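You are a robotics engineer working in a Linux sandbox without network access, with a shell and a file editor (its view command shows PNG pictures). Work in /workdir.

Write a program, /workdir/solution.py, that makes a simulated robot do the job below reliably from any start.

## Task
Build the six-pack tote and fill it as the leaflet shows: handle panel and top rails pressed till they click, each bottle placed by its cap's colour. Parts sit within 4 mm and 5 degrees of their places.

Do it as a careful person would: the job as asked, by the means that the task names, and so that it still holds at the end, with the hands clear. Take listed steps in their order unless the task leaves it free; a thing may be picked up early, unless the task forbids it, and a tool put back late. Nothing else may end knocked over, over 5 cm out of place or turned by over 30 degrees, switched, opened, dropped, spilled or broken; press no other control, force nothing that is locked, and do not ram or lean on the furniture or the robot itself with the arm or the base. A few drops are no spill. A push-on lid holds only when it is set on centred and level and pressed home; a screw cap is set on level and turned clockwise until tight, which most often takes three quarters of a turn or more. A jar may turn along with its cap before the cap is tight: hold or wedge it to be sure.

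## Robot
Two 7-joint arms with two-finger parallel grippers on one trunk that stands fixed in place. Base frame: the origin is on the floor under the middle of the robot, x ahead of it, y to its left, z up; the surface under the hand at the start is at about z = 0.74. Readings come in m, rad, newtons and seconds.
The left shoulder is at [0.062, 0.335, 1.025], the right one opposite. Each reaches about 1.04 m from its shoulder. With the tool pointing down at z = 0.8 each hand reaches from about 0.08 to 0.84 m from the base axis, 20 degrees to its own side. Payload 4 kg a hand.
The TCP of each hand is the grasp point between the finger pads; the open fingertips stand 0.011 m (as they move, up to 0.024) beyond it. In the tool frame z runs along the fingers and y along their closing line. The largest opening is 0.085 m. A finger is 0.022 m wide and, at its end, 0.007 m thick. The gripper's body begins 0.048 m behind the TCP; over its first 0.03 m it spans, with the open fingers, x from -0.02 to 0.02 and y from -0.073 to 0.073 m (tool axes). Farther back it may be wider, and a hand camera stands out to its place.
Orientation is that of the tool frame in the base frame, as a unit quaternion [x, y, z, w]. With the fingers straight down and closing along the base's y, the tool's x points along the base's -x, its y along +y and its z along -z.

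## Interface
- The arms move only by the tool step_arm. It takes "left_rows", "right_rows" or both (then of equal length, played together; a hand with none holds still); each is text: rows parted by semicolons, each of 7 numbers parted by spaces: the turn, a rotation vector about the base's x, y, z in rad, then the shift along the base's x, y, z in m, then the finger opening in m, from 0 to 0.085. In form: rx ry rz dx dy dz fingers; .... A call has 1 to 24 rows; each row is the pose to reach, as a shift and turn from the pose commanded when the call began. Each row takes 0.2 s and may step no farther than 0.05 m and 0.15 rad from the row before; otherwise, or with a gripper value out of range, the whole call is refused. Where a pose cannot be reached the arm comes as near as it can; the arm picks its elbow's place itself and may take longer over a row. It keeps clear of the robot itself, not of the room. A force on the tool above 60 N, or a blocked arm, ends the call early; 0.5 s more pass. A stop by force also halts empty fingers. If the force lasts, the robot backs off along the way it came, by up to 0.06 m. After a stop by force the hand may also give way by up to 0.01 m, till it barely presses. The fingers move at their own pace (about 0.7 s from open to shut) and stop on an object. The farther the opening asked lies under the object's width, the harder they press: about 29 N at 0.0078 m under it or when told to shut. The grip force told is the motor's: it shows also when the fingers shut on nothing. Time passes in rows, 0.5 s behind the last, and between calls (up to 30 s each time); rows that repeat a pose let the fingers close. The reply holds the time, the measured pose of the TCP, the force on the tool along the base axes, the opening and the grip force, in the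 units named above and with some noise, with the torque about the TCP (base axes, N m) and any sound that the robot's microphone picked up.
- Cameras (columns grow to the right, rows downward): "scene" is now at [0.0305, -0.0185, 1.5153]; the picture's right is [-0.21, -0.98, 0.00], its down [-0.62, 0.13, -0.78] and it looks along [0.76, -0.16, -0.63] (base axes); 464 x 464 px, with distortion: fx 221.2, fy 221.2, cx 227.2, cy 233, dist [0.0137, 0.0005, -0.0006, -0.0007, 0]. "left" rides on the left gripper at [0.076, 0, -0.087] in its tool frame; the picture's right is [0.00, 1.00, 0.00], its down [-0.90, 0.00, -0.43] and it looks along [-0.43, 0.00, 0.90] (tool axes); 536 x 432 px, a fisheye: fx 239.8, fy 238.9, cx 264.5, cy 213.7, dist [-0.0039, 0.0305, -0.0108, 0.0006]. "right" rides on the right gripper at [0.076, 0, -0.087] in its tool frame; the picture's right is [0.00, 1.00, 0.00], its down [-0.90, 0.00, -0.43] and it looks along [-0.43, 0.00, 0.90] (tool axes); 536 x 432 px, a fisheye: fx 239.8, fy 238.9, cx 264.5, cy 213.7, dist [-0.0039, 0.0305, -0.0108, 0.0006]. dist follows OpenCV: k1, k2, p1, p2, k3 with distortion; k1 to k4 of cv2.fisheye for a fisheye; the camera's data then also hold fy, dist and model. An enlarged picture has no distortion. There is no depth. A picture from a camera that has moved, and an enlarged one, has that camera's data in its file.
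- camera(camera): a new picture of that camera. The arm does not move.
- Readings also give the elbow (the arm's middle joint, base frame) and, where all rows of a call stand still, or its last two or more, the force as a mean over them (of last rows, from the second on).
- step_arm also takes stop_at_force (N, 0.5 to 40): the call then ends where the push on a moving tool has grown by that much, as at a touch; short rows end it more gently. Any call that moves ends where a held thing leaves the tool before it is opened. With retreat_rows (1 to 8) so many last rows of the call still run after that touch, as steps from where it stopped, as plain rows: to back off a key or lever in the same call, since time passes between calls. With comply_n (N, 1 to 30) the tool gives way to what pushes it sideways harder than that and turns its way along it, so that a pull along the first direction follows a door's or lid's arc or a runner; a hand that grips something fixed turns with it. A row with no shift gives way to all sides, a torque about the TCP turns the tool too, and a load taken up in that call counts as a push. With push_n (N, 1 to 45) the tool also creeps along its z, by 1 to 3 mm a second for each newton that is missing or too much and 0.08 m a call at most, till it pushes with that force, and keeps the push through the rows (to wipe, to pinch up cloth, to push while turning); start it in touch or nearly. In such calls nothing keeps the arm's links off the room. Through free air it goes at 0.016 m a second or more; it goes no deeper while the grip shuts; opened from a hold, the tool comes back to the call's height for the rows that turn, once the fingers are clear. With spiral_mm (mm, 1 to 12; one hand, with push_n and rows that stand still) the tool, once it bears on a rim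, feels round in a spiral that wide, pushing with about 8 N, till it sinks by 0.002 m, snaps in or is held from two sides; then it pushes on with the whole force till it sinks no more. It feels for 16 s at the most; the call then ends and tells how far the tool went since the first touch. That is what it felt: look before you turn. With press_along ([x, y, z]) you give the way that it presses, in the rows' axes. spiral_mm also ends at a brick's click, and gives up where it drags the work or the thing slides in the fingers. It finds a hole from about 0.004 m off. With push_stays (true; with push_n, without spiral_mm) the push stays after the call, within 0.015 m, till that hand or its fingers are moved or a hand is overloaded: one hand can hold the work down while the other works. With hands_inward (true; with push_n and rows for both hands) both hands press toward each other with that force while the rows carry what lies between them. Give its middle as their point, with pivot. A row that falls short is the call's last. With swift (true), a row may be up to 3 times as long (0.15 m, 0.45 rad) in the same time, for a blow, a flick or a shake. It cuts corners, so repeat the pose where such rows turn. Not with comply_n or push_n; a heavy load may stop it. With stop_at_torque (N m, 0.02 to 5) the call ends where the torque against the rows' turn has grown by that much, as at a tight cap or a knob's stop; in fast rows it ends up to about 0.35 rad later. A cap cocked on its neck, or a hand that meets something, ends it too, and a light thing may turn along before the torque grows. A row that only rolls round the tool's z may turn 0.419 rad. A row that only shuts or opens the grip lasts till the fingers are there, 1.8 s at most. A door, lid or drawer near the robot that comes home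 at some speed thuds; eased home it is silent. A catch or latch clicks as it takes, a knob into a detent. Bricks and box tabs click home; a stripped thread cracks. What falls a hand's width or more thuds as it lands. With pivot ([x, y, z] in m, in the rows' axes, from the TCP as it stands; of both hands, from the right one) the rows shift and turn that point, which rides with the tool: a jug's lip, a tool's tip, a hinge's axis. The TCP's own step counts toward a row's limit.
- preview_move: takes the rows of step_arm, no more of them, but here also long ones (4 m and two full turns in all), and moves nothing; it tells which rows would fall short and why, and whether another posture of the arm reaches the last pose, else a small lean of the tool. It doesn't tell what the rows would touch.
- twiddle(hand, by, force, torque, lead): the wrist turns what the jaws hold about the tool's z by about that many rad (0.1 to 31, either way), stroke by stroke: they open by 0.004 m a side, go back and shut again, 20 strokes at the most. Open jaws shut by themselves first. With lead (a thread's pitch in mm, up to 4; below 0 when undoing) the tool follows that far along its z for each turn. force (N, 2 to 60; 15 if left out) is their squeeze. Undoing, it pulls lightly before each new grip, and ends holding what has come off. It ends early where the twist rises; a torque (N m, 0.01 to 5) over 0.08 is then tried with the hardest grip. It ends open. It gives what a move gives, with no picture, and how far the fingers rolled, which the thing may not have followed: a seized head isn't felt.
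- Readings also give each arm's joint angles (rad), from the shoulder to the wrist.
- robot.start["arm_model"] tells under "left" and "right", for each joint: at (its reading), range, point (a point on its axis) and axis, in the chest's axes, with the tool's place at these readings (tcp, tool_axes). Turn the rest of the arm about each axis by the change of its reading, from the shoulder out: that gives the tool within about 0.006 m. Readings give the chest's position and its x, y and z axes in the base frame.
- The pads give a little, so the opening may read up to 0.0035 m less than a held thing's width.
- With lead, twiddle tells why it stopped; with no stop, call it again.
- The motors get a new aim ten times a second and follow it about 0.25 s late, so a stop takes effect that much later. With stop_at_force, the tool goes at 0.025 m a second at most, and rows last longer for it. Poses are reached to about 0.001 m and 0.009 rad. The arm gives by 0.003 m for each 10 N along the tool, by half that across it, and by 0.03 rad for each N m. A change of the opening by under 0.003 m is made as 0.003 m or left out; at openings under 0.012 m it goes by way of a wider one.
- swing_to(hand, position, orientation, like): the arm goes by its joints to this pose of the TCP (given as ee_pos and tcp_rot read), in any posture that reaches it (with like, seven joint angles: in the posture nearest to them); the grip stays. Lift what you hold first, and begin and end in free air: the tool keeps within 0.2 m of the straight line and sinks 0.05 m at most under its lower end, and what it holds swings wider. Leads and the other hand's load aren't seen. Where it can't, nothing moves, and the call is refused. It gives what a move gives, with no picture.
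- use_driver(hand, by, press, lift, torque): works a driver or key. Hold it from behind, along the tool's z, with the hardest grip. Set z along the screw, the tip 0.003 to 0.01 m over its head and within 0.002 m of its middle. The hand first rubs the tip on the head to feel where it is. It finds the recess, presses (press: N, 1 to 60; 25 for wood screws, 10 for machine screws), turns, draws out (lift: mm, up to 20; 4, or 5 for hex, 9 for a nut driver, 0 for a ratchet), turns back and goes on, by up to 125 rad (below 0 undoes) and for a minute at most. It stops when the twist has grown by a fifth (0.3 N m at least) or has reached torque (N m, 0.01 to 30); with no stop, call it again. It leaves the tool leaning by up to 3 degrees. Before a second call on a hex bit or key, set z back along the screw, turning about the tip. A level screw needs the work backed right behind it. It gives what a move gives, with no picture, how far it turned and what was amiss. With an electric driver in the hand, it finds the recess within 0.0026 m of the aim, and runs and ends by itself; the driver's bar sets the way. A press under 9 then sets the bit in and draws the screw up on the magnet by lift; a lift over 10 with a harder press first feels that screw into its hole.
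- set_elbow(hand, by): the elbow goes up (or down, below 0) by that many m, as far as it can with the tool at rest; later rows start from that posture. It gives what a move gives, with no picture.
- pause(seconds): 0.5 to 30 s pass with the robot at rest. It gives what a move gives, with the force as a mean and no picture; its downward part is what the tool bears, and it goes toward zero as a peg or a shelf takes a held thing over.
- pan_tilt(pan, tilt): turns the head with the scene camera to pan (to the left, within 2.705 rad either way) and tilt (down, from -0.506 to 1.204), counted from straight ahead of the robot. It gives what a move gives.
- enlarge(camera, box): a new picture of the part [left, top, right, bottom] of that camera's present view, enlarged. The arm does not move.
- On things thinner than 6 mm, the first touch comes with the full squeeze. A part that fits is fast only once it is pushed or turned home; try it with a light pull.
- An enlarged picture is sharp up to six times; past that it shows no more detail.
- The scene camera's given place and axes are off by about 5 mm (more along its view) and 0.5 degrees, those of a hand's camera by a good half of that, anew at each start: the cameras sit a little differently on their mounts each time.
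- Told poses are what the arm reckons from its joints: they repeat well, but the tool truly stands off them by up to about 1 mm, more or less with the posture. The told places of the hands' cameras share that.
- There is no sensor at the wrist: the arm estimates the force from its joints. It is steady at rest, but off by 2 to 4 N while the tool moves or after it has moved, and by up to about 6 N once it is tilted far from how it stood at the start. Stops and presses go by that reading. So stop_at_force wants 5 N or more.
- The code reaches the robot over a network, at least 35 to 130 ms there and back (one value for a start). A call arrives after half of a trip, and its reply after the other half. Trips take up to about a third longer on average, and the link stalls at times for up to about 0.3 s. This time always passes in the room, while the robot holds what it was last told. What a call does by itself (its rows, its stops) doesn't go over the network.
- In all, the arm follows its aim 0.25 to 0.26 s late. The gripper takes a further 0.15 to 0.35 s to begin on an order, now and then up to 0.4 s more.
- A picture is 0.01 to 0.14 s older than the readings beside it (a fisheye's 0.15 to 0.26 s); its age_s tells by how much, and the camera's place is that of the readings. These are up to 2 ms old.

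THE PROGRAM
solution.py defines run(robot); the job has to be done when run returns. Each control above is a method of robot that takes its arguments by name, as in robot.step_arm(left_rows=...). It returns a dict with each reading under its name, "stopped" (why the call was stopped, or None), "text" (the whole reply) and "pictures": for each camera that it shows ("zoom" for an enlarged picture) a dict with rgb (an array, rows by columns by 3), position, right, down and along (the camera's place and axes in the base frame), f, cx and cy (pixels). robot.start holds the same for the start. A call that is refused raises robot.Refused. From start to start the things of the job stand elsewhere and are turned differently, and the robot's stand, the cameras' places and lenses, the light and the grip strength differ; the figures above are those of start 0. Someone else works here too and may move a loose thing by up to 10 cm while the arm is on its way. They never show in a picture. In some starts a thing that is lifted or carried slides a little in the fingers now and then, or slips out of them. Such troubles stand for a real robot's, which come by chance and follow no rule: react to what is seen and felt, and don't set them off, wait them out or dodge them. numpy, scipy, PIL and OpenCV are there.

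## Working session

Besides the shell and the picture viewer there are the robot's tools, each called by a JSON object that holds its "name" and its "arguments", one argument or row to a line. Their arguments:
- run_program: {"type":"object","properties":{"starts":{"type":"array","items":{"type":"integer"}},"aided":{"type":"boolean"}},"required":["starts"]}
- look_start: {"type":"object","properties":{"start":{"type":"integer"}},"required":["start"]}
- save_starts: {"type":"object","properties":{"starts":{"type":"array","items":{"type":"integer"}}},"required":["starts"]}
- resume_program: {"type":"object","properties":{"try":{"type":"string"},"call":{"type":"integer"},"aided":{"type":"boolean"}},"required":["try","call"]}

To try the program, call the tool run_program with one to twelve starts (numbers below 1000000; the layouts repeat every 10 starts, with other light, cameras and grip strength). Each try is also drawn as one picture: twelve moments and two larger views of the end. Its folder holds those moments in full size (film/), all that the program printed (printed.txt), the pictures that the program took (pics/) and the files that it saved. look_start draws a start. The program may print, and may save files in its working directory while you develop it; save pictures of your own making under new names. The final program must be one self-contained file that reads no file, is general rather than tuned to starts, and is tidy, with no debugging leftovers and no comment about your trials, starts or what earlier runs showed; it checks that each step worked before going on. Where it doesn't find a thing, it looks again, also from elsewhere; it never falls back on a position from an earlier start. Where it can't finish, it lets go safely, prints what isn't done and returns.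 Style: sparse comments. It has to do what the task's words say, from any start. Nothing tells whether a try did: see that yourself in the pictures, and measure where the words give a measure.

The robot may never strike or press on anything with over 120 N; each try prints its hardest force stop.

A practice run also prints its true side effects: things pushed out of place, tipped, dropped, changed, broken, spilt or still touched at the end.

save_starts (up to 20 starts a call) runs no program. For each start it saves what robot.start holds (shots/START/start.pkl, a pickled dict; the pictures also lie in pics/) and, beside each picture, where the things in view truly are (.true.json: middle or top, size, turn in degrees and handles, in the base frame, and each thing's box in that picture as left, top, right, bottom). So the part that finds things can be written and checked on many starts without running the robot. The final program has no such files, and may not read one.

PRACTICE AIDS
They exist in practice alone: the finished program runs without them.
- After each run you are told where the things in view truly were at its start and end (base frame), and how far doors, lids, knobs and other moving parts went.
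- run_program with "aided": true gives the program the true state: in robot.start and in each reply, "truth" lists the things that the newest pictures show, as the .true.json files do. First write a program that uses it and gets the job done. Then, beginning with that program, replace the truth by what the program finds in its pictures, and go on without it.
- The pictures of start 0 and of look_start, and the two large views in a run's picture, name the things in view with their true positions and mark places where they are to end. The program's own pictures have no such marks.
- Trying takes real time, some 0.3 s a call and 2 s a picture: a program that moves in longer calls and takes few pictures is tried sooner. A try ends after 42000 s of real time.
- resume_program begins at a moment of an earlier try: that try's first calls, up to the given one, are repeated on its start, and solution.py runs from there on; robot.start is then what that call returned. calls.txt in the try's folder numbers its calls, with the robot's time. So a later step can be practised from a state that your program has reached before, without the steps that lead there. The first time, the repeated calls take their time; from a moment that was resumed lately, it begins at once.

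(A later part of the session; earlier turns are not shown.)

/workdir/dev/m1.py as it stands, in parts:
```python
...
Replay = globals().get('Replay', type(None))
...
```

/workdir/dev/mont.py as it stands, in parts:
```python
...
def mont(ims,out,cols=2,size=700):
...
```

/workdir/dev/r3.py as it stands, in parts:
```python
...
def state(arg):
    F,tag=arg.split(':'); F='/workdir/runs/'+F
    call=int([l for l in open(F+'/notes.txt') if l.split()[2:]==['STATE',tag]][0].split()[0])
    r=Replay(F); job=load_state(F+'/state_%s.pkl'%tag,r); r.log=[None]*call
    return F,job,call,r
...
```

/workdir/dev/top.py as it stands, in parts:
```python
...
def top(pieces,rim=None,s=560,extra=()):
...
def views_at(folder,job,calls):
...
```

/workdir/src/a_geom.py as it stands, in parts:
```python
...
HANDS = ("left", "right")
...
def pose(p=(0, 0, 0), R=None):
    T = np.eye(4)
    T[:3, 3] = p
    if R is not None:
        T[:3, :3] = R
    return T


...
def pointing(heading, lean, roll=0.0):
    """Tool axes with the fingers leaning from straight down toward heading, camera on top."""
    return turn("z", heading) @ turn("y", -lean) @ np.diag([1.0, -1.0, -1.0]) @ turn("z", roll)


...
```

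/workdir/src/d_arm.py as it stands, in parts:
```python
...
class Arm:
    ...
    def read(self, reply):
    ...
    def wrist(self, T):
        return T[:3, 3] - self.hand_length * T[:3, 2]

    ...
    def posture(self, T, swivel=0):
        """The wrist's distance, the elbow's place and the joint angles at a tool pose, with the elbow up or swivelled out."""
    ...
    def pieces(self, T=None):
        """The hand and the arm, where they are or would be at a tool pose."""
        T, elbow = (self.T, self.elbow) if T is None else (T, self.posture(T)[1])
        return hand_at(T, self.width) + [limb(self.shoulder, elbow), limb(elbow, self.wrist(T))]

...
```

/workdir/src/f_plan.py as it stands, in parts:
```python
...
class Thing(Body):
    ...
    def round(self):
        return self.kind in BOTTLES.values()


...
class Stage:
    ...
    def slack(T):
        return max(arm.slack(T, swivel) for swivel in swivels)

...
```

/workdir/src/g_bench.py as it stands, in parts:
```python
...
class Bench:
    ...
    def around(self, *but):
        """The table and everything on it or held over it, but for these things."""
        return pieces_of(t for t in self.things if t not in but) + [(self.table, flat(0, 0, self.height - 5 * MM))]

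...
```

```bash
cd /workdir; cat dev/r3.py dev/rep.py dev/n.sh dev/inj.py /tmp/j.py /tmp/w.py /tmp/s.py; ls runs; nproc
```

```text
# r3.py RUN_startS:lK ... : replays the first look after a loss, shows clues
exec(open('/workdir/dev/top.py').read())
import sys,re
def state(arg):
    F,tag=arg.split(':'); F='/workdir/runs/'+F
    call=int([l for l in open(F+'/notes.txt') if l.split()[2:]==['STATE',tag]][0].split()[0])
    r=Replay(F); job=load_state(F+'/state_%s.pkl'%tag,r); r.log=[None]*call
    return F,job,call,r
if __name__=='__main__' and len(sys.argv)>1 and sys.argv[0].endswith('r3.py'):
    ims=[]
    for arg in sys.argv[1:]:
        F,job,call,r=state(arg); thing=job.lost[-1]
        pics=[i+1 for i in range(call,call+14) if r.all[i][2]['pictures']]
        vs=views_at(F,job,pics); print([(c,v.camera) for c,v in zip(pics,vs)])
        ov=[v for v in vs if v.camera=='scene'][2 if len(job.family(job.floor))>0 else 0]
        c=Clues(ov,thing.shape.colour,job.around(),*thing.trace)
        box=apply(thing.T,thing.shape.hull)
        ims+=[crop(thing.trace[0],box,40,400),crop(ov,box,40,400)]
        ov.picture=dict(ov.picture,rgb=(np.clip(c.votes*127+128,0,255)/1.3*ov.white.mean()).astype(np.uint8)[...,None].repeat(3,2)); ims.append(crop(ov,box,40,400))
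    mont(ims,'/tmp/m.png',3,330)
# replay harness: exec(open('dev/rep.py').read()); robot=Replay('runs/..'); then call job code
exec(open('/workdir/dev/off.py').read())
exec(open('/workdir/dev/head.py').read())
import os
class Done(BaseException): pass
class Replay:
    class Refused(Exception): pass
    def __init__(self,folder,upto=1e9):
        d=pickle.load(open(folder+'/log.pkl','rb')); self.start,self.all=d['start'],d['log']; self.log=[]; self.t=0; self.upto=upto
        self.files=[f for f in sorted(glob.glob(folder+'/pics/*.png'),key=lambda f:int(os.path.basename(f).split('_')[0])) if not os.path.basename(f).startswith('000')]
        k=max(len(self.files)-sum(len(r['pictures']) for _,_,r in self.all),0); self.file_of={}
        for i,(n,kw,r) in enumerate(self.all):
            for c in r['pictures']:
                self.file_of[i,c]=self.files[k] if k<len(self.files) else None; k+=1
        _rec[0]=self
    def pic(self,i):
        c,p=list(self.all[i][2]['pictures'].items())[0]; return dict(p,rgb=cv2.imread(self.file_of[i,c])[...,::-1].copy())
    def __getattr__(self,name):
        def call(**kw):
            i=len(self.log)
            if i>=min(len(self.all),self.upto): raise Done()
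            n,k,r=self.all[i]
            if n!=name: print('DIVERGED at',i,n,name); raise Done()
            self.log.append(n); self.t=r.get('t',self.t); r=dict(r); r['pictures']={c:self.pic(i) for c in r['pictures']}
            return r
        return call
FITS=[]
_fit=fit
def fit(views,bodies,others=(),*a,**k):
    pre=[b.T.copy() for b in bodies]; vpre=[v.T.copy() for v in views]; r=_fit(views,bodies,others,*a,**k)
    FITS.append(dict(call=len(_rec[0].log),views=views,bodies=[Body(b.pieces,b.T,b.doubt) for b in bodies],pre=pre,vpre=vpre,others=list(others),a=a,k=k,support=[(round(float(b.support),2),b.seen) for b in bodies])); del FITS[:-14]
    return r
def drawfit(f,s=2):
    return [draw(v,f['bodies'],f['others'],s,1/v.white.mean()) for v in f['views']]
exec(open('/workdir/dev/m1.py').read())
#!/bin/sh
# n.sh run start [from-pattern] [exclude]
sed -n "/${3:-STATE s}/,\$p" /workdir/runs/$1_start$2/notes.txt | grep -v "${4:-zzzz}" | cut -c1-170
# lets parts go on the way, to practise getting them back
INJ = dict(rows=None, picks=0, at=None)
_send, _take = Arm.send, Job.take
def send(self, poses, **options):
    if self.load and INJ['rows'] is not None:
        k = INJ['rows']; INJ['rows'] -= len(poses)
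        if k < len(poses) and not options:
            INJ['rows'] = None; k = max(k, 0)
            poses = (list(poses) + [poses[-1]] * 3)[:k + 3]
            rows = [[*Rotation.from_matrix(T[:3, :3] @ self.aim[:3, :3].T).as_rotvec(), *(T[:3, 3] - self.aim[:3, 3]), 0 if i < k else min(self.held_width + 0.008, WIDE)] for i, T in enumerate(poses)]
            self.read(self.robot.step_arm(**{self.name + "_rows": "; ".join(" ".join(f"{x:.5f}" for x in row) for row in rows[:24])}))
            self.aim = self.T; thing, self.load = self.load, None
            self.grip(0); self.load = thing
            note('LET', thing.name, thing.T); raise Dropped(self)
    return _send(self, poses, **options)
def take(self, thing, plan):
    if INJ['at'] is None:
        s = self.robot.start; p = next(iter(s['pictures'].values()))
        INJ['rng'] = rng = np.random.default_rng(int(p['f'] * 1e4) + SALT)
        a = int(rng.integers(*FIRST)); INJ['at'] = [a, a + int(rng.integers(1, 3))]; note('INJECT', INJ['at'])
    INJ['rows'] = None
    if not thing.fallen and (RAILS_TOO or thing.kind is not TOP_RAIL):
        INJ['picks'] += 1
        if INJ['picks'] in INJ['at']: INJ['rows'] = int(INJ['rng'].integers(*ROWS))
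    return _take(self, thing, plan)
Arm.send, Job.take = send, take
def before_step(job):
    global LAST
    if INJ['at'] and INJ['picks'] + 1 >= INJ['at'][1] and not any(t.fallen for t in job.things): LAST = min(LAST, job.done + 1)
SALT, FIRST, ROWS, RAILS_TOO = 0, (1, 6), (10, 28), False
exec(open('/workdir/dev/rep.py').read())
def joints(run,h,a,b):
    r=Replay('/workdir/runs/'+run); arm=Arm(r,h)
    for i in range(a,b):
        n,k,rep=r.all[i-1]
        if h+'_ee_pos' in rep and (h+'_rows' in k or k.get('hand')==h):
            arm.read(rep); d,e,q=arm.posture(arm.T)
            print(i,n[:5],show(arm.T),'q',np.round(arm.q,2),'model',np.round(q,2),'d %.3f de %.3f sl %.3f'%(d,np.linalg.norm(e-arm.elbow),arm.slack(arm.T)),'sw',arm.swivel(arm.T))
    return r
if __name__=='__main__':
    r=joints(sys.argv[1],sys.argv[2],int(sys.argv[3]),int(sys.argv[4]))
    if len(sys.argv)>5: print(np.round(r.start['arm_model'][sys.argv[2]]['range'],2).tolist())
import pickle,sys,numpy as np
np.set_printoptions(precision=1,suppress=True,linewidth=200)
d=pickle.load(open('/workdir/runs/%s/log.pkl'%sys.argv[1],'rb')); h=sys.argv[2]
for i in range(int(sys.argv[3]),int(sys.argv[4])):
    n,k,r=d['log'][i-1]
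    if h+'_ee_pos' in r and (h+'_rows' in k or k.get('hand')==h): print(i,n[:5],'%.1f'%r['t'],np.array(r[h+'_ee_pos'])*1000,'F',np.array(r[h+'_ft_force']),'M',np.round(r[h+'_ft_torque'],2).tolist(),'w %.1f'%(r[h+'_gripper_width']*1000),r[h+'_grasp_force'],(r['stopped'] or '')[:50],[l for l in r['text'].splitlines() if 'sound' in l.lower()])
exec(open('/workdir/dev/r3.py').read())
ims=[]
for arg in sys.argv[1:]:
    F,job,call,r=state(arg); upgrade(job)
    pics=[i+1 for i in range(call-12,call) if r.all[i][2]['pictures']][-4:-1]
    held=job.holder.load
    for v in views_at(F,job,pics):
        ims.append(draw(v,[held,together(job.family(job.floor))],job.around(held,*job.family(job.floor)),1,1.2/v.white.mean()))
mont(ims,'/tmp/m.png',3,500)
002_start1
003_start1
004_start1
005_start1
006_start7
007_start10
007_start11
007_start12
007_start13
007_start14
007_start15
007_start16
007_start17
007_start18
007_start19
008_start24
008_start27
009_start24
009_start27
010_start24
010_start27
011_start0
011_start1
011_start2
011_start3
011_start4
011_start5
011_start6
011_start7
011_start8
011_start9
012_start1
012_start3
013_start1
013_start3
014_start1
014_start7
015_start7
016_start1
016_start7
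017_start1
017_start7
018_start1
019_start30
019_start31
019_start32
019_start33
019_start34
019_start35
019_start36
019_start37
019_start38
019_start39
020_start40
020_start41
020_start42
020_start43
020_start44
020_start45
020_start46
020_start47
020_start48
020_start49
021_start39
022_start50
022_start51
022_start52
022_start53
022_start54
022_start55
022_start56
022_start57
023_start60
023_start61
023_start62
023_start63
023_start64
023_start65
023_start67
023_start69
024_start30
024_start32
024_start33
024_start38
024_start56
024_start61
024_start71
024_start73
024_start74
024_start75
024_start77
024_start79
2
```

```bash
cd /workdir; for s in 30 32 71; do echo == $s; grep -n "AGAIN\|STOP\|TEXT\|missed" runs/024_start$s/notes.txt | cut -c1-220 | head -14; done; python3 - <<'E'
exec(open('/tmp/j.py').read().split("if __name__")[0])
r=Replay('/workdir/runs/024_start30'); print(np.round(r.start['arm_model']['left']['range'],2).tolist()); print(np.round(r.start['arm_model']['right']['range'],2).tolist())
for h in HANDS:
    arm=Arm(r,h); print(np.round(arm.posture(arm.rest)[2],2), arm.posture(arm.rest)[0], arm.slack(arm.rest), arm.wrist(arm.rest))
    for p,hd,ln in (((0.575,0.835,1.15),45,45),((0.5,0.75,1.15),40,30),((0.48,0.75,1.1),40,20),((0.45,0.75,1.08),40,15),((0.45,0.7,1.05),40,10),((0.5,0.72,1.08),35,20)):
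        T=pose((p[0],p[1]*arm.side,p[2]),pointing(hd*arm.side,ln)); print(p,np.round(arm.posture(T)[2],2),'%.3f %.3f'%(arm.posture(T)[0],arm.slack(T)),arm.wrist(T),arm.posture(T)[1])
E
```

```text
== 30
8:  74  133 STOP in row 19 (right hand): the force on the tool changed by as much as
80: 339  540 STOP in row 8 (right hand): the force on the tool changed by as much as 
81: 341  542 TEXT heard: snap
183: 706 1135 STOP in row 10 (right hand): the force on the tool changed by as much as
184: 708 1137 TEXT heard: snap
195: 747 1197 STOP in row 5 (right hand): the force on the tool changed by as much as 
201: 764 1212 STOP in row 6 (right hand): the force on the tool changed by as much as 
216: 803 1268 STOP in row 9 (right hand): the force on the tool changed by as much as 
217: 806 1271 TEXT heard: snap
225: 828 1313 TEXT left hand out of reach, approached as far as the arm can: row 2 (row 2: joint 1 at its end (1 is at the shoulder); short by 0.021 m and 0.017 rad)
227: 828 1313 AGAIN the left arm did not arrive: out of reach
228: 829 1314 TEXT left hand out of reach, approached as far as the arm can: row 1 (row 1: joint 1 at its end (1 is at the shoulder); short by 0.013 m and 0.0 rad)
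230: 829 1314 AGAIN the left arm did not arrive: out of reach
231: 830 1315 TEXT left hand out of reach, approached as far as the arm can: row 1 (row 1: joint 1 at its end (1 is at the shoulder); short by 0.013 m and 0.0 rad)
== 32
8:  72  125 STOP in row 15 (right hand): the force on the tool changed by as much as
35: 170  289 STOP in row 5 (left hand): the force on the tool changed by as much as w
86: 340  530 STOP in row 10 (right hand): the force on the tool changed by as much as
87: 343  533 TEXT heard: snap
189: 672 1052 STOP in row 9 (right hand): the force on the tool changed by as much as 
190: 675 1055 TEXT heard: snap
208: 743 1176 STOP in row 10 (right hand): the force on the tool changed by as much as
209: 747 1180 TEXT heard: snap
217: 771 1222 TEXT left hand out of reach, approached as far as the arm can: row 2 (row 2: joint 1 at its end (1 is at the shoulder); short by 0.028 m and 0.0 rad)
219: 771 1222 AGAIN the left arm did not arrive: out of reach
220: 772 1223 TEXT left hand out of reach, approached as far as the arm can: row 1 (row 1: joint 1 at its end (1 is at the shoulder); short by 0.013 m and 0.0 rad)
222: 772 1223 AGAIN the left arm did not arrive: out of reach
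223: 773 1224 TEXT left hand out of reach, approached as far as the arm can: row 1 (row 1: joint 1 at its end (1 is at the shoulder); short by 0.013 m and 0.0 rad)
225: 773 1224 AGAIN the left arm did not arrive: out of reach
== 71
80: 343  552 STOP in row 10 (right hand): the force on the tool changed by as much as
81: 343  552 TEXT heard: snap
89: 366  592 TEXT right hand out of reach, approached as far as the arm can: row 13 (row 13: joint 1 at its end (1 is at the shoulder); short by 0.008 m and 0.052 rad)
91: 366  592 AGAIN the right arm did not arrive: out of reach
94: 374  604 TEXT right hand out of reach, approached as far as the arm can: row 3 (row 3: joint 1 at its end (1 is at the shoulder); short by 0.003 m and 0.017 rad)
95: 375  605 TEXT right hand out of reach, approached as far as the arm can: row 4 (row 4: joint 1 at its end (1 is at the shoulder); short by 0.004 m and 0.035 rad)
96: 376  606 TEXT right hand out of reach, approached as far as the arm can: row 3 (row 3: joint 1 at its end (1 is at the shoulder); short by 0.004 m and 0.017 rad)
97: 377  607 TEXT right hand out of reach, approached as far as the arm can: row 2 (row 2: joint 1 at its end (1 is at the shoulder); short by 0.004 m and 0.017 rad)
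99: 381  609 TEXT right hand out of reach, approached as far as the arm can: row 3 (row 3: joint 1 at its end (1 is at the shoulder); short by 0.004 m and 0.017 rad)
100: 382  610 TEXT right hand out of reach, approached as far as the arm can: row 2 (row 2: joint 1 at its end (1 is at the shoulder); short by 0.004 m and 0.017 rad)
101: 383  611 TEXT right hand out of reach, approached as far as the arm can: row 2 (row 2: joint 1 at its end (1 is at the shoulder); short by 0.004 m and 0.017 rad)
102: 384  612 TEXT right hand out of reach, approached as far as the arm can: row 2 (row 2: joint 1 at its end (1 is at the shoulder); short by 0.003 m and 0.017 rad)
103: 385  613 TEXT right hand out of reach, approached as far as the arm can: row 1 (row 1: joint 1 at its end (1 is at the shoulder); short by 0.007 m and 0.017 rad)
107: 393  616 TEXT right hand out of reach, approached as far as the arm can: row 2 (row 2: joint 1 at its end (1 is at the shoulder); short by 0.003 m and 0.017 rad)
[[-3.05, 3.05], [-2.2, 2.2], [-3.05, 3.05], [0.03, 2.53], [-3.05, 3.05], [-2.04, 2.04], [-3.05, 3.05]]
[[-3.05, 3.05], [-2.2, 2.2], [-3.05, 3.05], [0.03, 2.53], [-3.05, 3.05], [-2.04, 2.04], [-3.05, 3.05]]
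[-0.68  0.02  0.    1.56 -0.03  1.21  0.07] 0.5274397823702015 0.11142175628766575 [0.31 0.54 1.44]
(0.575, 0.835, 1.15) [-0.77  0.46  0.    1.22  0.02  0.68 -0.03] 0.605 0.057 [0.42 0.68 1.37] [0.19 0.46 1.4 ]
(0.5, 0.75, 1.15) [-0.78  0.33  0.    1.26 -0.05  1.03  0.09] 0.597 0.110 [0.38 0.65 1.42] [0.16 0.43 1.42]
(0.48, 0.75, 1.1) [-0.8   0.42  0.    1.22 -0.04  1.16  0.11] 0.607 0.118 [0.4  0.68 1.39] [0.18 0.46 1.41]
(0.45, 0.75, 1.08) [-0.84  0.43 -0.    1.23 -0.04  1.22  0.15] 0.604 0.109 [0.39 0.7  1.38] [0.18 0.47 1.41]
(0.45, 0.7, 1.05) [-0.76  0.42 -0.    1.33 -0.01  1.22  0.06] 0.582 0.110 [0.41 0.67 1.35] [0.18 0.45 1.41]
(0.5, 0.72, 1.08) [-0.74  0.41 -0.    1.29 -0.05  1.1   0.15] 0.590 0.119 [0.41 0.66 1.37] [0.18 0.45 1.41]
[-0.69  0.02 -0.    1.56 -0.03  1.21  0.08] 0.5270827203869229 0.11140960428570025 [ 0.31 -0.54  1.44]
(0.575, 0.835, 1.15) [-0.77  0.45  0.    1.23  0.02  0.68 -0.03] 0.605 0.056 [ 0.42 -0.68  1.37] [ 0.2  -0.46  1.4 ]
(0.5, 0.75, 1.15) [-0.78  0.32  0.    1.26 -0.05  1.03  0.1 ] 0.597 0.110 [ 0.38 -0.65  1.42] [ 0.16 -0.43  1.42]
(0.48, 0.75, 1.1) [-0.8   0.41  0.    1.22 -0.04  1.16  0.11] 0.606 0.118 [ 0.4  -0.68  1.39] [ 0.18 -0.46  1.41]
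(0.45, 0.75, 1.08) [-0.84  0.43  0.    1.23 -0.04  1.22  0.15] 0.603 0.109 [ 0.39 -0.7   1.38] [ 0.18 -0.47  1.41]
(0.45, 0.7, 1.05) [-0.76  0.41  0.    1.33 -0.01  1.22  0.07] 0.582 0.110 [ 0.41 -0.67  1.35] [ 0.19 -0.45  1.41]
(0.5, 0.72, 1.08) [-0.75  0.41 -0.    1.3  -0.05  1.1   0.15] 0.590 0.119 [ 0.41 -0.66  1.37] [ 0.18 -0.45  1.41]
```

```bash
cd /workdir; for s in 77 79; do echo == $s; sed -n '/STATE 13/,$p' runs/024_start$s/notes.txt | grep -v "sight\|approach" | cut -c1-200 | head -60; done
```

```text
== 77
 807 1318 STATE 13
 811 1325 PLAN red-capped bottle right 0.76 [940.6 -551.4 954.2|-179.97 -50.01 -0.10] [645.5 -142.1 970.0|179.83 -50.09 -20.02]
 818 1339 took 28.30 41.30 [-0.21  0.69 -0.98 -0.05 -0.12  0.14]
 820 1343 STOP in row 4 (right hand): the arm was blocked; the commanded pose is n
 820 1343 TEXT stops so far: 1
 820 1343 STATE e3
 820 1343 AGAIN the right arm did not arrive: stopped in row 4 (right hand): the arm was blocked; the commanded pose is now the measured one
 821 1345 STOP in row 3 (right hand): the arm was blocked; the commanded pose is n
 821 1345 TEXT stops so far: 2
 821 1345 STATE e4
 821 1345 AGAIN the right arm did not arrive: stopped in row 3 (right hand): the arm was blocked; the commanded pose is now the measured one
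 822 1347 TEXT stops so far: 2
 822 1347 missed right (np.float64(17.198546450208987), np.float64(1.139237797314509)) [885.6 -548.6 1008.0|-175.90 -41.65 -3.03] [-0.4   0.96 -0.15  0.66 -0.2   0.84  0.41]
 823 1348 TEXT stops so far: 2
 823 1348 STATE e5
 823 1348 AGAIN the right arm did not arrive: None
 824 1352 TEXT stops so far: 2
 825 1353 TEXT stops so far: 2
 827 1357 TEXT stops so far: 2
 829 1359 TEXT stops so far: 2
 830 1360 watch 25.24 [686.4 0.0 929.7|-180.00 -65.00 -100.00]
 831 1368 TEXT stops so far: 2
 833 1371 TEXT stops so far: 2
 837 1374 TEXT stops so far: 2
 838 1375 TEXT stops so far: 2
 839 1377 TEXT stops so far: 2
 840 1378 TEXT stops so far: 2
 844 1381 TEXT stops so far: 2
 845 1382 TEXT stops so far: 2
 846 1384 TEXT stops so far: 2
 847 1388 TEXT stops so far: 2
 848 1391 TEXT stops so far: 2
 848 1391 down None [ 0.01  1.08  0.44  0.21 -0.04  0.26] [ 0.8 -0.7  3.4]
 851 1391 seat 0.97 0.34
 852 1394 TEXT stops so far: 2
 853 1396 TEXT stops so far: 2
 856 1396 CHECK red-capped bottle [ 2.17 -0.82 -0.3  -0.08 -0.38  0.25]
 856 1396 STATE 14
 857 1398 TEXT stops so far: 2
 858 1403 TEXT stops so far: 2
 859 1404 TEXT stops so far: 2
 860 1408 TEXT stops so far: 2
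 861 1408 PLAN yellow-capped bottle right -0.38 [708.8 -613.9 936.3|-179.98 -27.99 -30.09] [651.9 -71.2 952.3|179.76 -27.96 55.12]
 862 1412 TEXT stops so far: 2
 863 1415 TEXT stops so far: 2
 865 1418 TEXT stops so far: 2
 868 1419 TEXT stops so far: 2
 869 1421 TEXT stops so far: 2
 870 1423 TEXT stops so far: 2
 870 1423 took 31.10 41.50 [-0.22 -0.24 -0.16  0.22 -0.03  0.34]
 871 1425 TEXT stops so far: 2
 872 1429 TEXT stops so far: 2
 873 1432 TEXT stops so far: 2
 874 1434 TEXT stops so far: 2
 875 1436 TEXT stops so far: 2
 875 1436 watch 26.05 [612.2 31.7 938.6|180.00 -50.00 -60.00]
 876 1442 TEXT stops so far: 2
 881 1447 TEXT stops so far: 2
 882 1449 TEXT stops so far: 2
 883 1450 TEXT stops so far: 2
== 79
 872 1338 STATE 13
 876 1345 PLAN red-capped bottle left 0.63 [717.6 332.3 936.6|-179.94 -34.94 -29.72] [664.4 -135.2 951.8|179.95 -34.95 -0.69]
 883 1358 took 31.20 39.80 [-0.59 -0.03 -1.25 -0.07  0.23  0.18]
 890 1371 watch 30.15 [664.0 -290.1 930.7|180.00 -65.00 80.00]
 907 1400 down None [ 0.55 -0.34  0.98 -0.11 -0.16  0.14] [-2.2  1.   2.9]
 910 1400 seat 1.42 0.45
 915 1405 CHECK red-capped bottle [ 0.35  1.1   0.31  0.14 -0.12  0.16]
 915 1405 STATE 14
 920 1417 PLAN yellow-capped bottle right -0.37 [694.5 -641.2 935.6|-179.95 -28.01 -29.71] [666.4 -66.0 951.3|-179.99 -28.01 59.33]
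 927 1429 took 30.80 40.10 [-0.2   0.14  0.18 -0.02 -0.26  0.02]
 932 1442 watch 27.19 [620.6 34.2 939.3|180.00 -50.00 -60.00]
 946 1466 down None [ 0.69 -1.29  0.54 -0.16 -0.12 -0.24] [0.7 2.6 5. ]
 949 1466 seat 2.51 0.51
 954 1470 CHECK yellow-capped bottle [ 1.66 -1.45  0.1   0.25 -0.4  -0.27]
 954 1470 STATE 15
 959 1481 PLAN blue-capped bottle right -0.12 [584.3 -629.5 935.6|-179.97 -28.00 -59.70] [664.7 -204.7 951.5|-179.93 -28.09 -60.69]
 967 1493 took 30.80 39.80 [ 0.26  0.17  0.25  0.   -0.11 -0.29]
 972 1505 watch 23.29 [534.8 -151.2 931.3|180.00 -65.00 -20.00]
 979 1519 STATE e3
 979 1519 AGAIN the blue-capped bottle is not seen over the tote
 980 1520 watch 23.87 [538.7 -155.5 931.1|180.00 -65.00 -20.00]
 987 1534 STATE e4
 987 1534 AGAIN the blue-capped bottle is not seen over the tote
 988 1535 watch 22.35 [538.2 -156.0 931.2|180.00 -65.00 -20.00]
 997 1556 STATE e5
 997 1556 AGAIN the blue-capped bottle is not seen over the tote
 998 1557 watch 22.63 [539.0 -152.0 931.9|180.00 -65.00 -20.00]
1007 1586 STATE e6
1007 1586 AGAIN the blue-capped bottle is not seen over the tote
1007 1586 Traceback (most recent call last):
  File "solution.py", line 2671, in run
    try: main(rec)
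         ~~~~^^^^^
  File "solution.py", line 2705, in main
    job.persist(job.fit_next); job.done = len(job.steps) - len(job.missing()); save_state(job, job.done)
    ~~~~~~~~~~~^^^^^^^^^^^^^^
  File "solution.py", line 2728, in persist
    return _persist(self, once)
  File "solution.py", line 2593, in persist
    return step()
  File "solution.py", line 2722, in once
    if len(seen) > 3 and len(set(seen[-4:])) == 1: raise RuntimeError('gave up: ' + seen[-1])
                                                   ^^^^^^^^^^^^^^^^^^^^^^^^^^^^^^^^^^^^^^^^^^
RuntimeError: gave up: the blue-capped bottle is not seen over the tote
```

```bash
cd /workdir; python3 /tmp/w.py 024_start79 right 964 985; echo; python3 /tmp/w.py 024_start79 right 924 935;  echo; python3 /tmp/w.py 024_start77 right 815 832; echo; python3 /tmp/j.py 024_start77 right 815 826;  grep -v "TEXT stops\|sight\|approach" runs/024_start77/notes.txt | sed -n '/STATE 15/,$p' | cut -c1-170 | head -20
```

```text
965 step_ 1489.1 [ 586.4 -627.8  975.5] F [ 1.4 -0.5 -0.6] M [-0.17, 0.23, 0.16] w 53.0 0.1  []
966 step_ 1491.5 [ 586.1 -627.8  935.6] F [ 1.2  0.7 -2.1] M [-0.28, 0.04, 0.14] w 53.0 0.0  []
967 step_ 1493.0 [ 585.8 -628.   935.7] F [ 0.8  0.6 -2. ] M [-0.25, -0.02, 0.14] w 30.8 39.8  []
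968 step_ 1495.3 [ 585.9 -628.1  966.6] F [-0.6  0.7  0.6] M [-0.31, 0.05, -0.06] w 28.5 40.2  []
969 step_ 1499.8 [ 655.1 -307.3  964.6] F [ 0.8 -0.9 -1.2] M [0.05, 0.09, 0.07] w 28.5 39.7  []
970 step_ 1502.2 [ 655.8 -307.1 1085.9] F [ 2.  -0.6 -8.8] M [-0.14, 0.3, -0.05] w 28.5 39.6  []
971 step_ 1503.7 [ 676.3 -206.5 1086.2] F [ 0.5 -3.3 -4.1] M [-0.76, 0.38, -0.12] w 28.5 39.6  []
972 step_ 1504.7 [ 677.1 -205.6 1080.8] F [ 0.1 -2.2 -2.6] M [-0.64, 0.17, 0.02] w 28.5 39.4  []
980 step_ 1520.4 [ 677.5 -205.5 1079.1] F [ 0.6 -0.5 -9.1] M [-0.8, 0.1, -0.08] w 28.5 39.9  []

925 step_ 1425.5 [ 696.2 -640.7  975.3] F [ 1.2  1.8 -2.6] M [-0.5, -0.04, 0.06] w 53.4 0.1  []
926 step_ 1427.8 [ 695.4 -640.8  935.4] F [ 1.2 -0.2 -1.9] M [-0.25, -0.01, 0.14] w 53.4 0.0  []
927 step_ 1429.4 [ 695.4 -640.6  935.4] F [ 2.1 -0.2 -1.2] M [-0.23, 0.09, 0.16] w 30.8 40.1  []
928 step_ 1430.9 [ 696.1 -640.9  965.7] F [ 0.8 -0.7 -8.6] M [-0.27, -0.1, 0.02] w 30.8 39.5  []
929 step_ 1435.8 [ 685.4 -301.5  965.5] F [ 1.7 -0.1 -6.7] M [-0.14, 0.01, 0.05] w 30.8 39.8  []
930 step_ 1438.1 [ 686.  -302.5 1192.6] F [ 0.9  2.5 -8.2] M [-0.55, -0.18, -0.17] w 30.8 39.6  []
931 step_ 1440.6 [ 679.   -66.4 1193.1] F [ 1.8  0.2 -7.1] M [-0.1, 0.0, 0.08] w 30.8 39.8  []
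932 step_ 1442.2 [ 678.9  -66.7 1078.8] F [-0.5  0.2 -5.6] M [-0.17, -0.03, -0.08] w 30.8 39.8  []

816 step_ 1333.8 [ 939.2 -550.5  994.4] F [ 1.2  0.2 -1.3] M [-0.19, -0.18, 0.04] w 53.5 0.1  []
817 step_ 1336.9 [ 938.6 -550.9  955.1] F [ 0.  -0.1 -0.8] M [-0.07, -0.18, 0.08] w 53.5 0.0  []
818 step_ 1338.7 [ 938.7 -550.9  954.7] F [ 0.2  0.4 -0.9] M [-0.13, -0.21, 0.06] w 28.3 41.3  []
819 step_ 1340.3 [ 937.6 -550.4  963.4] F [-0.8  0.6 -6.4] M [-0.17, -0.42, 0.0] w 28.3 41.9  []
820 step_ 1342.8 [ 927.7 -549.5  970.5] F [-0.8  0.  -7.7] M [-0.08, -0.57, 0.15] w 28.3 41.6 stopped in row 4 (right hand): the arm was blocked []
821 step_ 1345.2 [ 905.6 -548.6  960. ] F [ 0.8  0.9 -8.1] M [-0.05, -0.42, 0.04] w 28.8 42.4 stopped in row 3 (right hand): the arm was blocked []
822 step_ 1347.3 [ 886.9 -549.9 1025.1] F [-0.2  0.3 -1.4] M [-0.14, 0.08, 0.04] w 28.8 42.1  []
823 step_ 1348.5 [ 886.5 -549.5 1016.4] F [ 0.   0.2 -5.5] M [-0.2, -0.03, -0.12] w 28.8 41.2  []
824 step_ 1352.2 [ 735.3 -282.4 1030. ] F [-0.1  1.  -6. ] M [-0.14, -0.18, 0.01] w 28.8 42.0  []
825 step_ 1353.4 [ 735.8 -283.1 1090.4] F [ 0.6 -0.1 -7.6] M [-0.12, -0.16, 0.07] w 28.3 42.1  []
826 set_e 1354.9 [ 735.5 -282.8 1090.2] F [ 0.3  1.  -7.3] M [-0.27, -0.16, 0.02] w 28.3 41.5  []
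827 step_ 1356.9 [ 656.1 -142.4 1098.4] F [ 1.6 -1.  -6.3] M [0.02, 0.01, 0.22] w 28.3 41.8  []
828 set_e 1358.1 [ 656.6 -143.  1098.3] F [ 1.7 -0.7 -6.6] M [-0.09, 0.02, 0.12] w 28.3 41.4  []
829 step_ 1358.9 [ 656.6 -142.9 1098.1] F [ 1.7 -0.6 -6.6] M [-0.08, 0.02, 0.11] w 28.3 42.2  []
830 set_e 1360.3 [ 656.7 -143.1 1098.2] F [ 1.7 -0.2 -6.4] M [-0.17, -0.02, 0.03] w 28.3 42.0  []

816 step_ [939.2 -550.5 994.4] rpy [-179.69  -49.8    -0.4 ] q [-0.38  1.07 -0.16  0.62 -0.22  0.64  0.47] model [-0.34  1.05 -0.    0.66 -0.43  0.64  0.57] d 0.697 de 0.025 sl 0.028 sw 0
817 step_ [938.6 -550.9 955.1] rpy [-179.69  -49.8    -0.4 ] q [-0.39  1.09 -0.19  0.7  -0.22  0.54  0.51] model [-0.34  1.07 -0.    0.73 -0.5   0.56  0.65] d 0.688 de 0.029 sl 0.037 sw 0
818 step_ [938.7 -550.9 954.7] rpy [-179.85  -49.9    -0.32] q [-0.39  1.09 -0.19  0.7  -0.22  0.54  0.51] model [-0.34  1.07 -0.    0.73 -0.5   0.55  0.65] d 0.688 de 0.030 sl 0.037 sw 0
819 step_ [937.6 -550.4 963.4] rpy [-179.08  -48.56   -0.92] q [-0.38  1.1  -0.17  0.65 -0.22  0.61  0.48] model [-0.34  1.07 -0.    0.68 -0.45  0.62  0.59] d 0.694 de 0.027 sl 0.031 sw 0
820 step_ [927.7 -549.5 970.5] rpy [-177.38  -45.51   -2.09] q [-0.38  1.09 -0.15  0.59 -0.21  0.73  0.44] model [-0.34  1.07  0.    0.62 -0.4   0.73  0.52] d 0.701 de 0.024 sl 0.024 sw 0
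821 step_ [905.6 -548.6 960.0] rpy [-175.9   -41.65   -3.03] q [-0.39  1.07 -0.15  0.63 -0.2   0.78  0.43] model [-0.35  1.05  0.    0.66 -0.38  0.78  0.51] d 0.696 de 0.024 sl 0.029 sw 0
822 step_ [886.9 -549.9 1025.1] rpy [-176.27  -42.75   -2.94] q [-0.4   0.96 -0.15  0.66 -0.2   0.84  0.42] model [-0.36  0.94 -0.    0.69 -0.37  0.84  0.49] d 0.693 de 0.024 sl 0.032 sw 0
823 step_ [886.5 -549.5 1016.4] rpy [-176.15  -42.27   -2.96] q [-0.4   0.97 -0.15  0.67 -0.2   0.83  0.42] model [-0.36  0.95 -0.    0.7  -0.37  0.83  0.49] d 0.692 de 0.024 sl 0.033 sw 0
824 step_ [735.3 -282.4 1030.0] rpy [-178.57  -47.28  -14.42] q [ 0.61  0.52  0.62  1.64  0.    0.28 -0.43] model [ 0.21  0.46 -0.    1.65  0.9   0.4  -1.18] d 0.506 de 0.077 sl 0.014 sw 40
825 step_ [735.8 -283.1 1090.4] rpy [-178.16  -47.45  -14.73] q [ 0.62  0.45  0.62  1.54  0.02  0.44 -0.41] model [ 0.2   0.4   0.    1.54  0.65  0.51 -0.91] d 0.534 de 0.068 sl 0.032 sw 0
 900 1469 STATE 15
 903 1479 PLAN blue-capped bottle right -0.15 [580.1 -661.7 936.2|-179.97 -28.02 -15.09] [640.0 -211.3 952.9|-179.91 -28.19 -65.02]
 910 1490 took 31.10 42.10 [-0.27 -0.24  0.06  0.19  0.07  0.  ]
 916 1503 watch 21.89 [505.3 -175.2 937.7|180.00 -65.00 -20.00]
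 923 1518 STATE e6
 923 1518 AGAIN the blue-capped bottle is not seen over the tote
 924 1519 watch 20.98 [504.3 -176.5 938.1|180.00 -65.00 -20.00]
 930 1531 STATE e7
 930 1531 AGAIN the blue-capped bottle is not seen over the tote
 931 1533 watch 20.66 [512.1 -173.8 938.4|180.00 -65.00 -20.00]
 937 1546 STATE e8
 937 1546 AGAIN the blue-capped bottle is not seen over the tote
 938 1547 watch 20.58 [509.1 -173.9 937.9|180.00 -65.00 -20.00]
 944 1560 STATE e9
 944 1560 AGAIN the blue-capped bottle is not seen over the tote
 944 1560 Traceback (most recent call last):
  File "solution.py", line 2671, in run
    try: main(rec)
         ~~~~^^^^^
  File "solution.py", line 2705, in main
```

```bash
cd /workdir; cat dev/top.py dev/off.py dev/mont.py; ls runs/024_start79 runs/024_start79/film
```

```text
exec(open('/workdir/dev/rep.py').read())
COL={'wood':(120,180,220),'green':(60,140,40),'rack':(40,70,110),'paper':(230,230,230),'red':(40,40,220),'yellow':(0,220,240),'blue':(220,90,30),'glass':(20,40,60),'None':(150,150,150)}
def top(pieces,rim=None,s=560,extra=()):
    im=np.full((int(.85*s),int(1.5*s),3),255,np.uint8)
    P=lambda p:np.round(np.c_[(0.62-np.asarray(p)[:,1])*s,(1.2-np.asarray(p)[:,0])*s]).astype(np.int32)
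    if rim is not None: cv2.fillConvexPoly(im,P(rim),(200,190,170))
    for x in np.arange(.4,1.21,.1): cv2.line(im,(0,int((1.2-x)*s)),(im.shape[1],int((1.2-x)*s)),(220,220,220)); cv2.putText(im,'%.1f'%x,(0,int((1.2-x)*s)),0,.4,0)
    for y in np.arange(-.8,.61,.1): cv2.line(im,(int((.62-y)*s),0),(int((.62-y)*s),im.shape[0]),(220,220,220)); cv2.putText(im,'%.1f'%y,(int((.62-y)*s),im.shape[0]-3),0,.35,0)
    L=[(apply(T,c),sh.colour) for sh,T in pieces for c in sh.corners]
    for c,col in sorted(L,key=lambda l:l[0][:,2].max()):
        h=cv2.convexHull(P(c)); cv2.fillConvexPoly(im,h,COL.get(str(col),(150,150,150))); cv2.polylines(im,[h],True,(0,0,0),1)
    return im
class Stub:
    def __init__(self,start): self.start=start
def world(folder,cls=None):
    w=pickle.load(open(folder+'/world.pkl','rb')); st=pickle.load(open(folder+'/log.pkl','rb'))['start']
    b=(cls or Bench)(Stub(st)); b.rim,b.height=w['rim'],w['height']
    b.table=Shape().solid([(*c/MM,z) for c in b.rim for z in (-40,0)])
    kinds={k.name:k for k in [END_PANEL,CROSS_DIVIDER,HANDLE_PANEL,PLAIN,NAMED,TOP_RAIL,*BOTTLES.values()]}
    shapes={'floor':FLOOR,'leaflet':LEAFLET,'panel rack':PANEL_RACK,'slat rack':SLAT_RACK}
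    b.things=[part(kinds[n],T) if n in kinds else Thing(n,shapes[n],T) for n,T,_ in w['things']]
    for t,(_,_,i) in zip(b.things,w['things']): t.base=None if i is None else b.things[i]
    b.floor,b.leaflet=b.things[:2]
    g=grid(np.array([.8,0]),.96,.012); g=np.c_[g,np.full(len(g),b.height)]; b.top=g[b.on_table(g,.01)]
    for a in b.arms.values(): a.T=a.aim=a.rest; a.elbow=a.posture(a.T)[1]
    return b
def views_at(folder,job,calls):
    r=Replay(folder); out=[]
    for c in calls:
        n,kw,rep=r.all[c-1]
        if not rep['pictures']: continue
        for i in range(c-1,-1,-1):
            if 'left_ee_pos' in r.all[i][2]:
                for a in job.arms.values(): l,a.load=a.load,None; a.read(r.all[i][2]); a.load=l
                break
        cam=kw['camera']
        bl=[p for name,a in job.arms.items() for p in a.pieces() if name!=cam or p[0] is not CAMERA]
        out.append(View(r.pic(c-1),cam,job.eyes.mount[cam],job.eyes.white[cam],bl))
    return out
def crop(v,pts,m=14,size=600,marks=()):
    p=v.project(pts); c=p.mean(0); h=np.ptp(p,axis=0).max()/2+m; s=size/2/h
    M=np.array([[s,0,size/2-s*c[0]],[0,s,size/2-s*c[1]]])
    im=cv2.warpAffine(np.clip(v.picture['rgb'][...,::-1]*1.3/v.white.mean(),0,255).astype(np.uint8),M,(size,size),flags=cv2.INTER_CUBIC)
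    for q in marks:
        u=v.project(q)@M[:,:2].T+M[:,2]
        for x in u: cv2.circle(im,tuple(np.round(x).astype(int)),2,(0,255,0),-1)
    return im
import pickle,glob,time
for f in sorted(glob.glob('/workdir/src/[a-y]_*.py')): exec(compile(open(f).read(),f,'exec'))
exec(open('/workdir/dev/mont.py').read().split("if __name__")[0])
np.set_printoptions(precision=3,suppress=True,linewidth=200)
def L(n): return pickle.load(open(n+'.pkl','rb'))
def tool(d,h): return pose(d['state'][h+'_ee_pos'],Rotation.from_quat(d['state'][h+'_tcp_rot']).as_matrix())
def V(n,mount=np.zeros(6)):
    d=L(n); bl=[(gripper_shape(int(1000*d["state"][h+"_gripper_width"])),tool(d,h)) for h in HANDS]
    v=View(d['pic'],d['cam'],mount,blockers=bl); v.d=d; return v
def draw(view,bodies,others=(),s=2,gain=1.2):
    im=cv2.resize(np.clip(view.picture['rgb'][...,::-1]*gain,0,255).astype(np.uint8),None,fx=s,fy=s,interpolation=cv2.INTER_CUBIC)
    obs=[p for b in bodies for p in b.placed()]+list(others)
    for b in bodies:
        e=Edges(b,view,obs,1.5,7)
        if not e.count: continue
        ok=((np.abs(e.steps)<1.5*np.hypot(.6,.3*e.scale)[:,None])*e.strength).max(1)>.25
        for p,o in zip(e.pixels,ok): cv2.circle(im,tuple(np.round(((p+.5)*s-.5)*8).astype(int)),10,(0,255,0) if o else (0,0,255),-1,cv2.LINE_AA,3)
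    return im
def residuals(views,body,others=(),minn=3):
    """per model edge: mean outward residual in mm"""
    for shape,T in body.placed():
        E=np.array(shape.edges); out={}
        for v in views:
            e=Edges(body,v,body.placed()+list(others),1.5,4)
            if not e.count: continue
            P=apply(inv(T),e.points)
            w=e.strength*np.exp(-.5*(e.steps/(1.0*e.scale[:,None]))**2); k=w.argmax(1); r=e.steps[np.arange(e.count),k]/e.scale; ok=w.max(1)>.25
            for i,(a,b,n1,n2) in enumerate(E):
                t=np.clip((P-a)@(b-a)/np.sum((b-a)**2),0,1); on=(np.linalg.norm(a+t[:,None]*(b-a)-P,axis=1)<1e-5)&ok
                if on.sum()>=minn: out.setdefault(i,[]).append('%+.2f(%d)'%(np.median(r[on]),on.sum()))
        for i in sorted(out): print(np.round(E[i,0]/MM,1),np.round(E[i,1]/MM,1),' '.join(out[i]))
def show(T): return '[%.1f %.1f %.1f] rpy %s'%(*(T[:3,3]/MM),np.round(Rotation.from_matrix(T[:3,:3]).as_euler('xyz',degrees=True),2))
import sys,pickle,cv2,numpy as np
def mont(ims,out,cols=2,size=700):
    t=[]
    for im in ims:
        s=size/max(im.shape[:2]); im=cv2.resize(im,None,fx=s,fy=s,interpolation=cv2.INTER_CUBIC if s>1 else cv2.INTER_AREA)
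        t.append(im)
    H=max(i.shape[0] for i in t); W=max(i.shape[1] for i in t)
    t=[cv2.copyMakeBorder(i,0,H-i.shape[0],0,W-i.shape[1],cv2.BORDER_CONSTANT) for i in t]
    while len(t)%cols: t.append(t[0]*0)
    cv2.imwrite(out,np.vstack([np.hstack(t[i:i+cols]) for i in range(0,len(t),cols)]))
def load(n):
    if n.endswith('.png') or n.endswith('.jpg'): return cv2.imread(n)
    return np.ascontiguousarray(pickle.load(open(n+'.pkl','rb'))['pic']['rgb'][...,::-1])
if __name__=='__main__':
    mont([load(n) for n in sys.argv[4:]],sys.argv[1],int(sys.argv[2]),int(sys.argv[3]))
runs/024_start79:
calls.txt
film
film.png
log.pkl
notes.txt
pics
printed.txt
solution.py
state_0.pkl
state_1.pkl
state_10.pkl
state_11.pkl
state_12.pkl
state_13.pkl
state_14.pkl
state_15.pkl
state_2.pkl
state_3.pkl
state_4.pkl
state_5.pkl
state_6.pkl
state_7.pkl
state_8.pkl
state_9.pkl
state_e1.pkl
state_e2.pkl
state_e3.pkl
state_e4.pkl
state_e5.pkl
state_e6.pkl

runs/024_start79/film:
00_0s.png
01_53s.png
02_92s.png
03_147s.png
04_243s.png
05_383s.png
06_528s.png
07_732s.png
08_904s.png
09_1117s.png
10_1305s.png
11_1586s.png
```

```bash
cd /workdir; sed -n '812,826p' runs/024_start77/calls.txt | cut -c1-260; python3 - <<'E'
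exec(open('/workdir/dev/r3.py').read())
F,job,call,r=state('024_start77:e3')
pics=[i+1 for i in range(805,835) if r.all[i][2]['pictures']]; print(pics)
vs=views_at(F,job,pics)
ims=[np.ascontiguousarray(v.picture['rgb'][...,::-1]) for v in vs[:3]]+[cv2.imread(f) for f in sorted(glob.glob(F+'/film/*.png'))[9:11]]+[top(job.around()[:-1]+job.arms['right'].pieces(),job.rim)]
mont(ims,'/tmp/m.png',3,520)
E
```

```text
812 1328.6 s step_arm
813 1332.5 s step_arm
814 1332.6 s camera
815 1332.7 s enlarge
816 1333.8 s step_arm
817 1336.9 s step_arm
818 1338.7 s step_arm
819 1340.3 s step_arm
820 1342.8 s step_arm
821 1345.2 s step_arm
822 1347.3 s step_arm
823 1348.5 s step_arm
824 1352.2 s step_arm
825 1353.4 s step_arm
826 1354.9 s set_elbow
[806, 807, 811, 814, 815, 834, 835]
```

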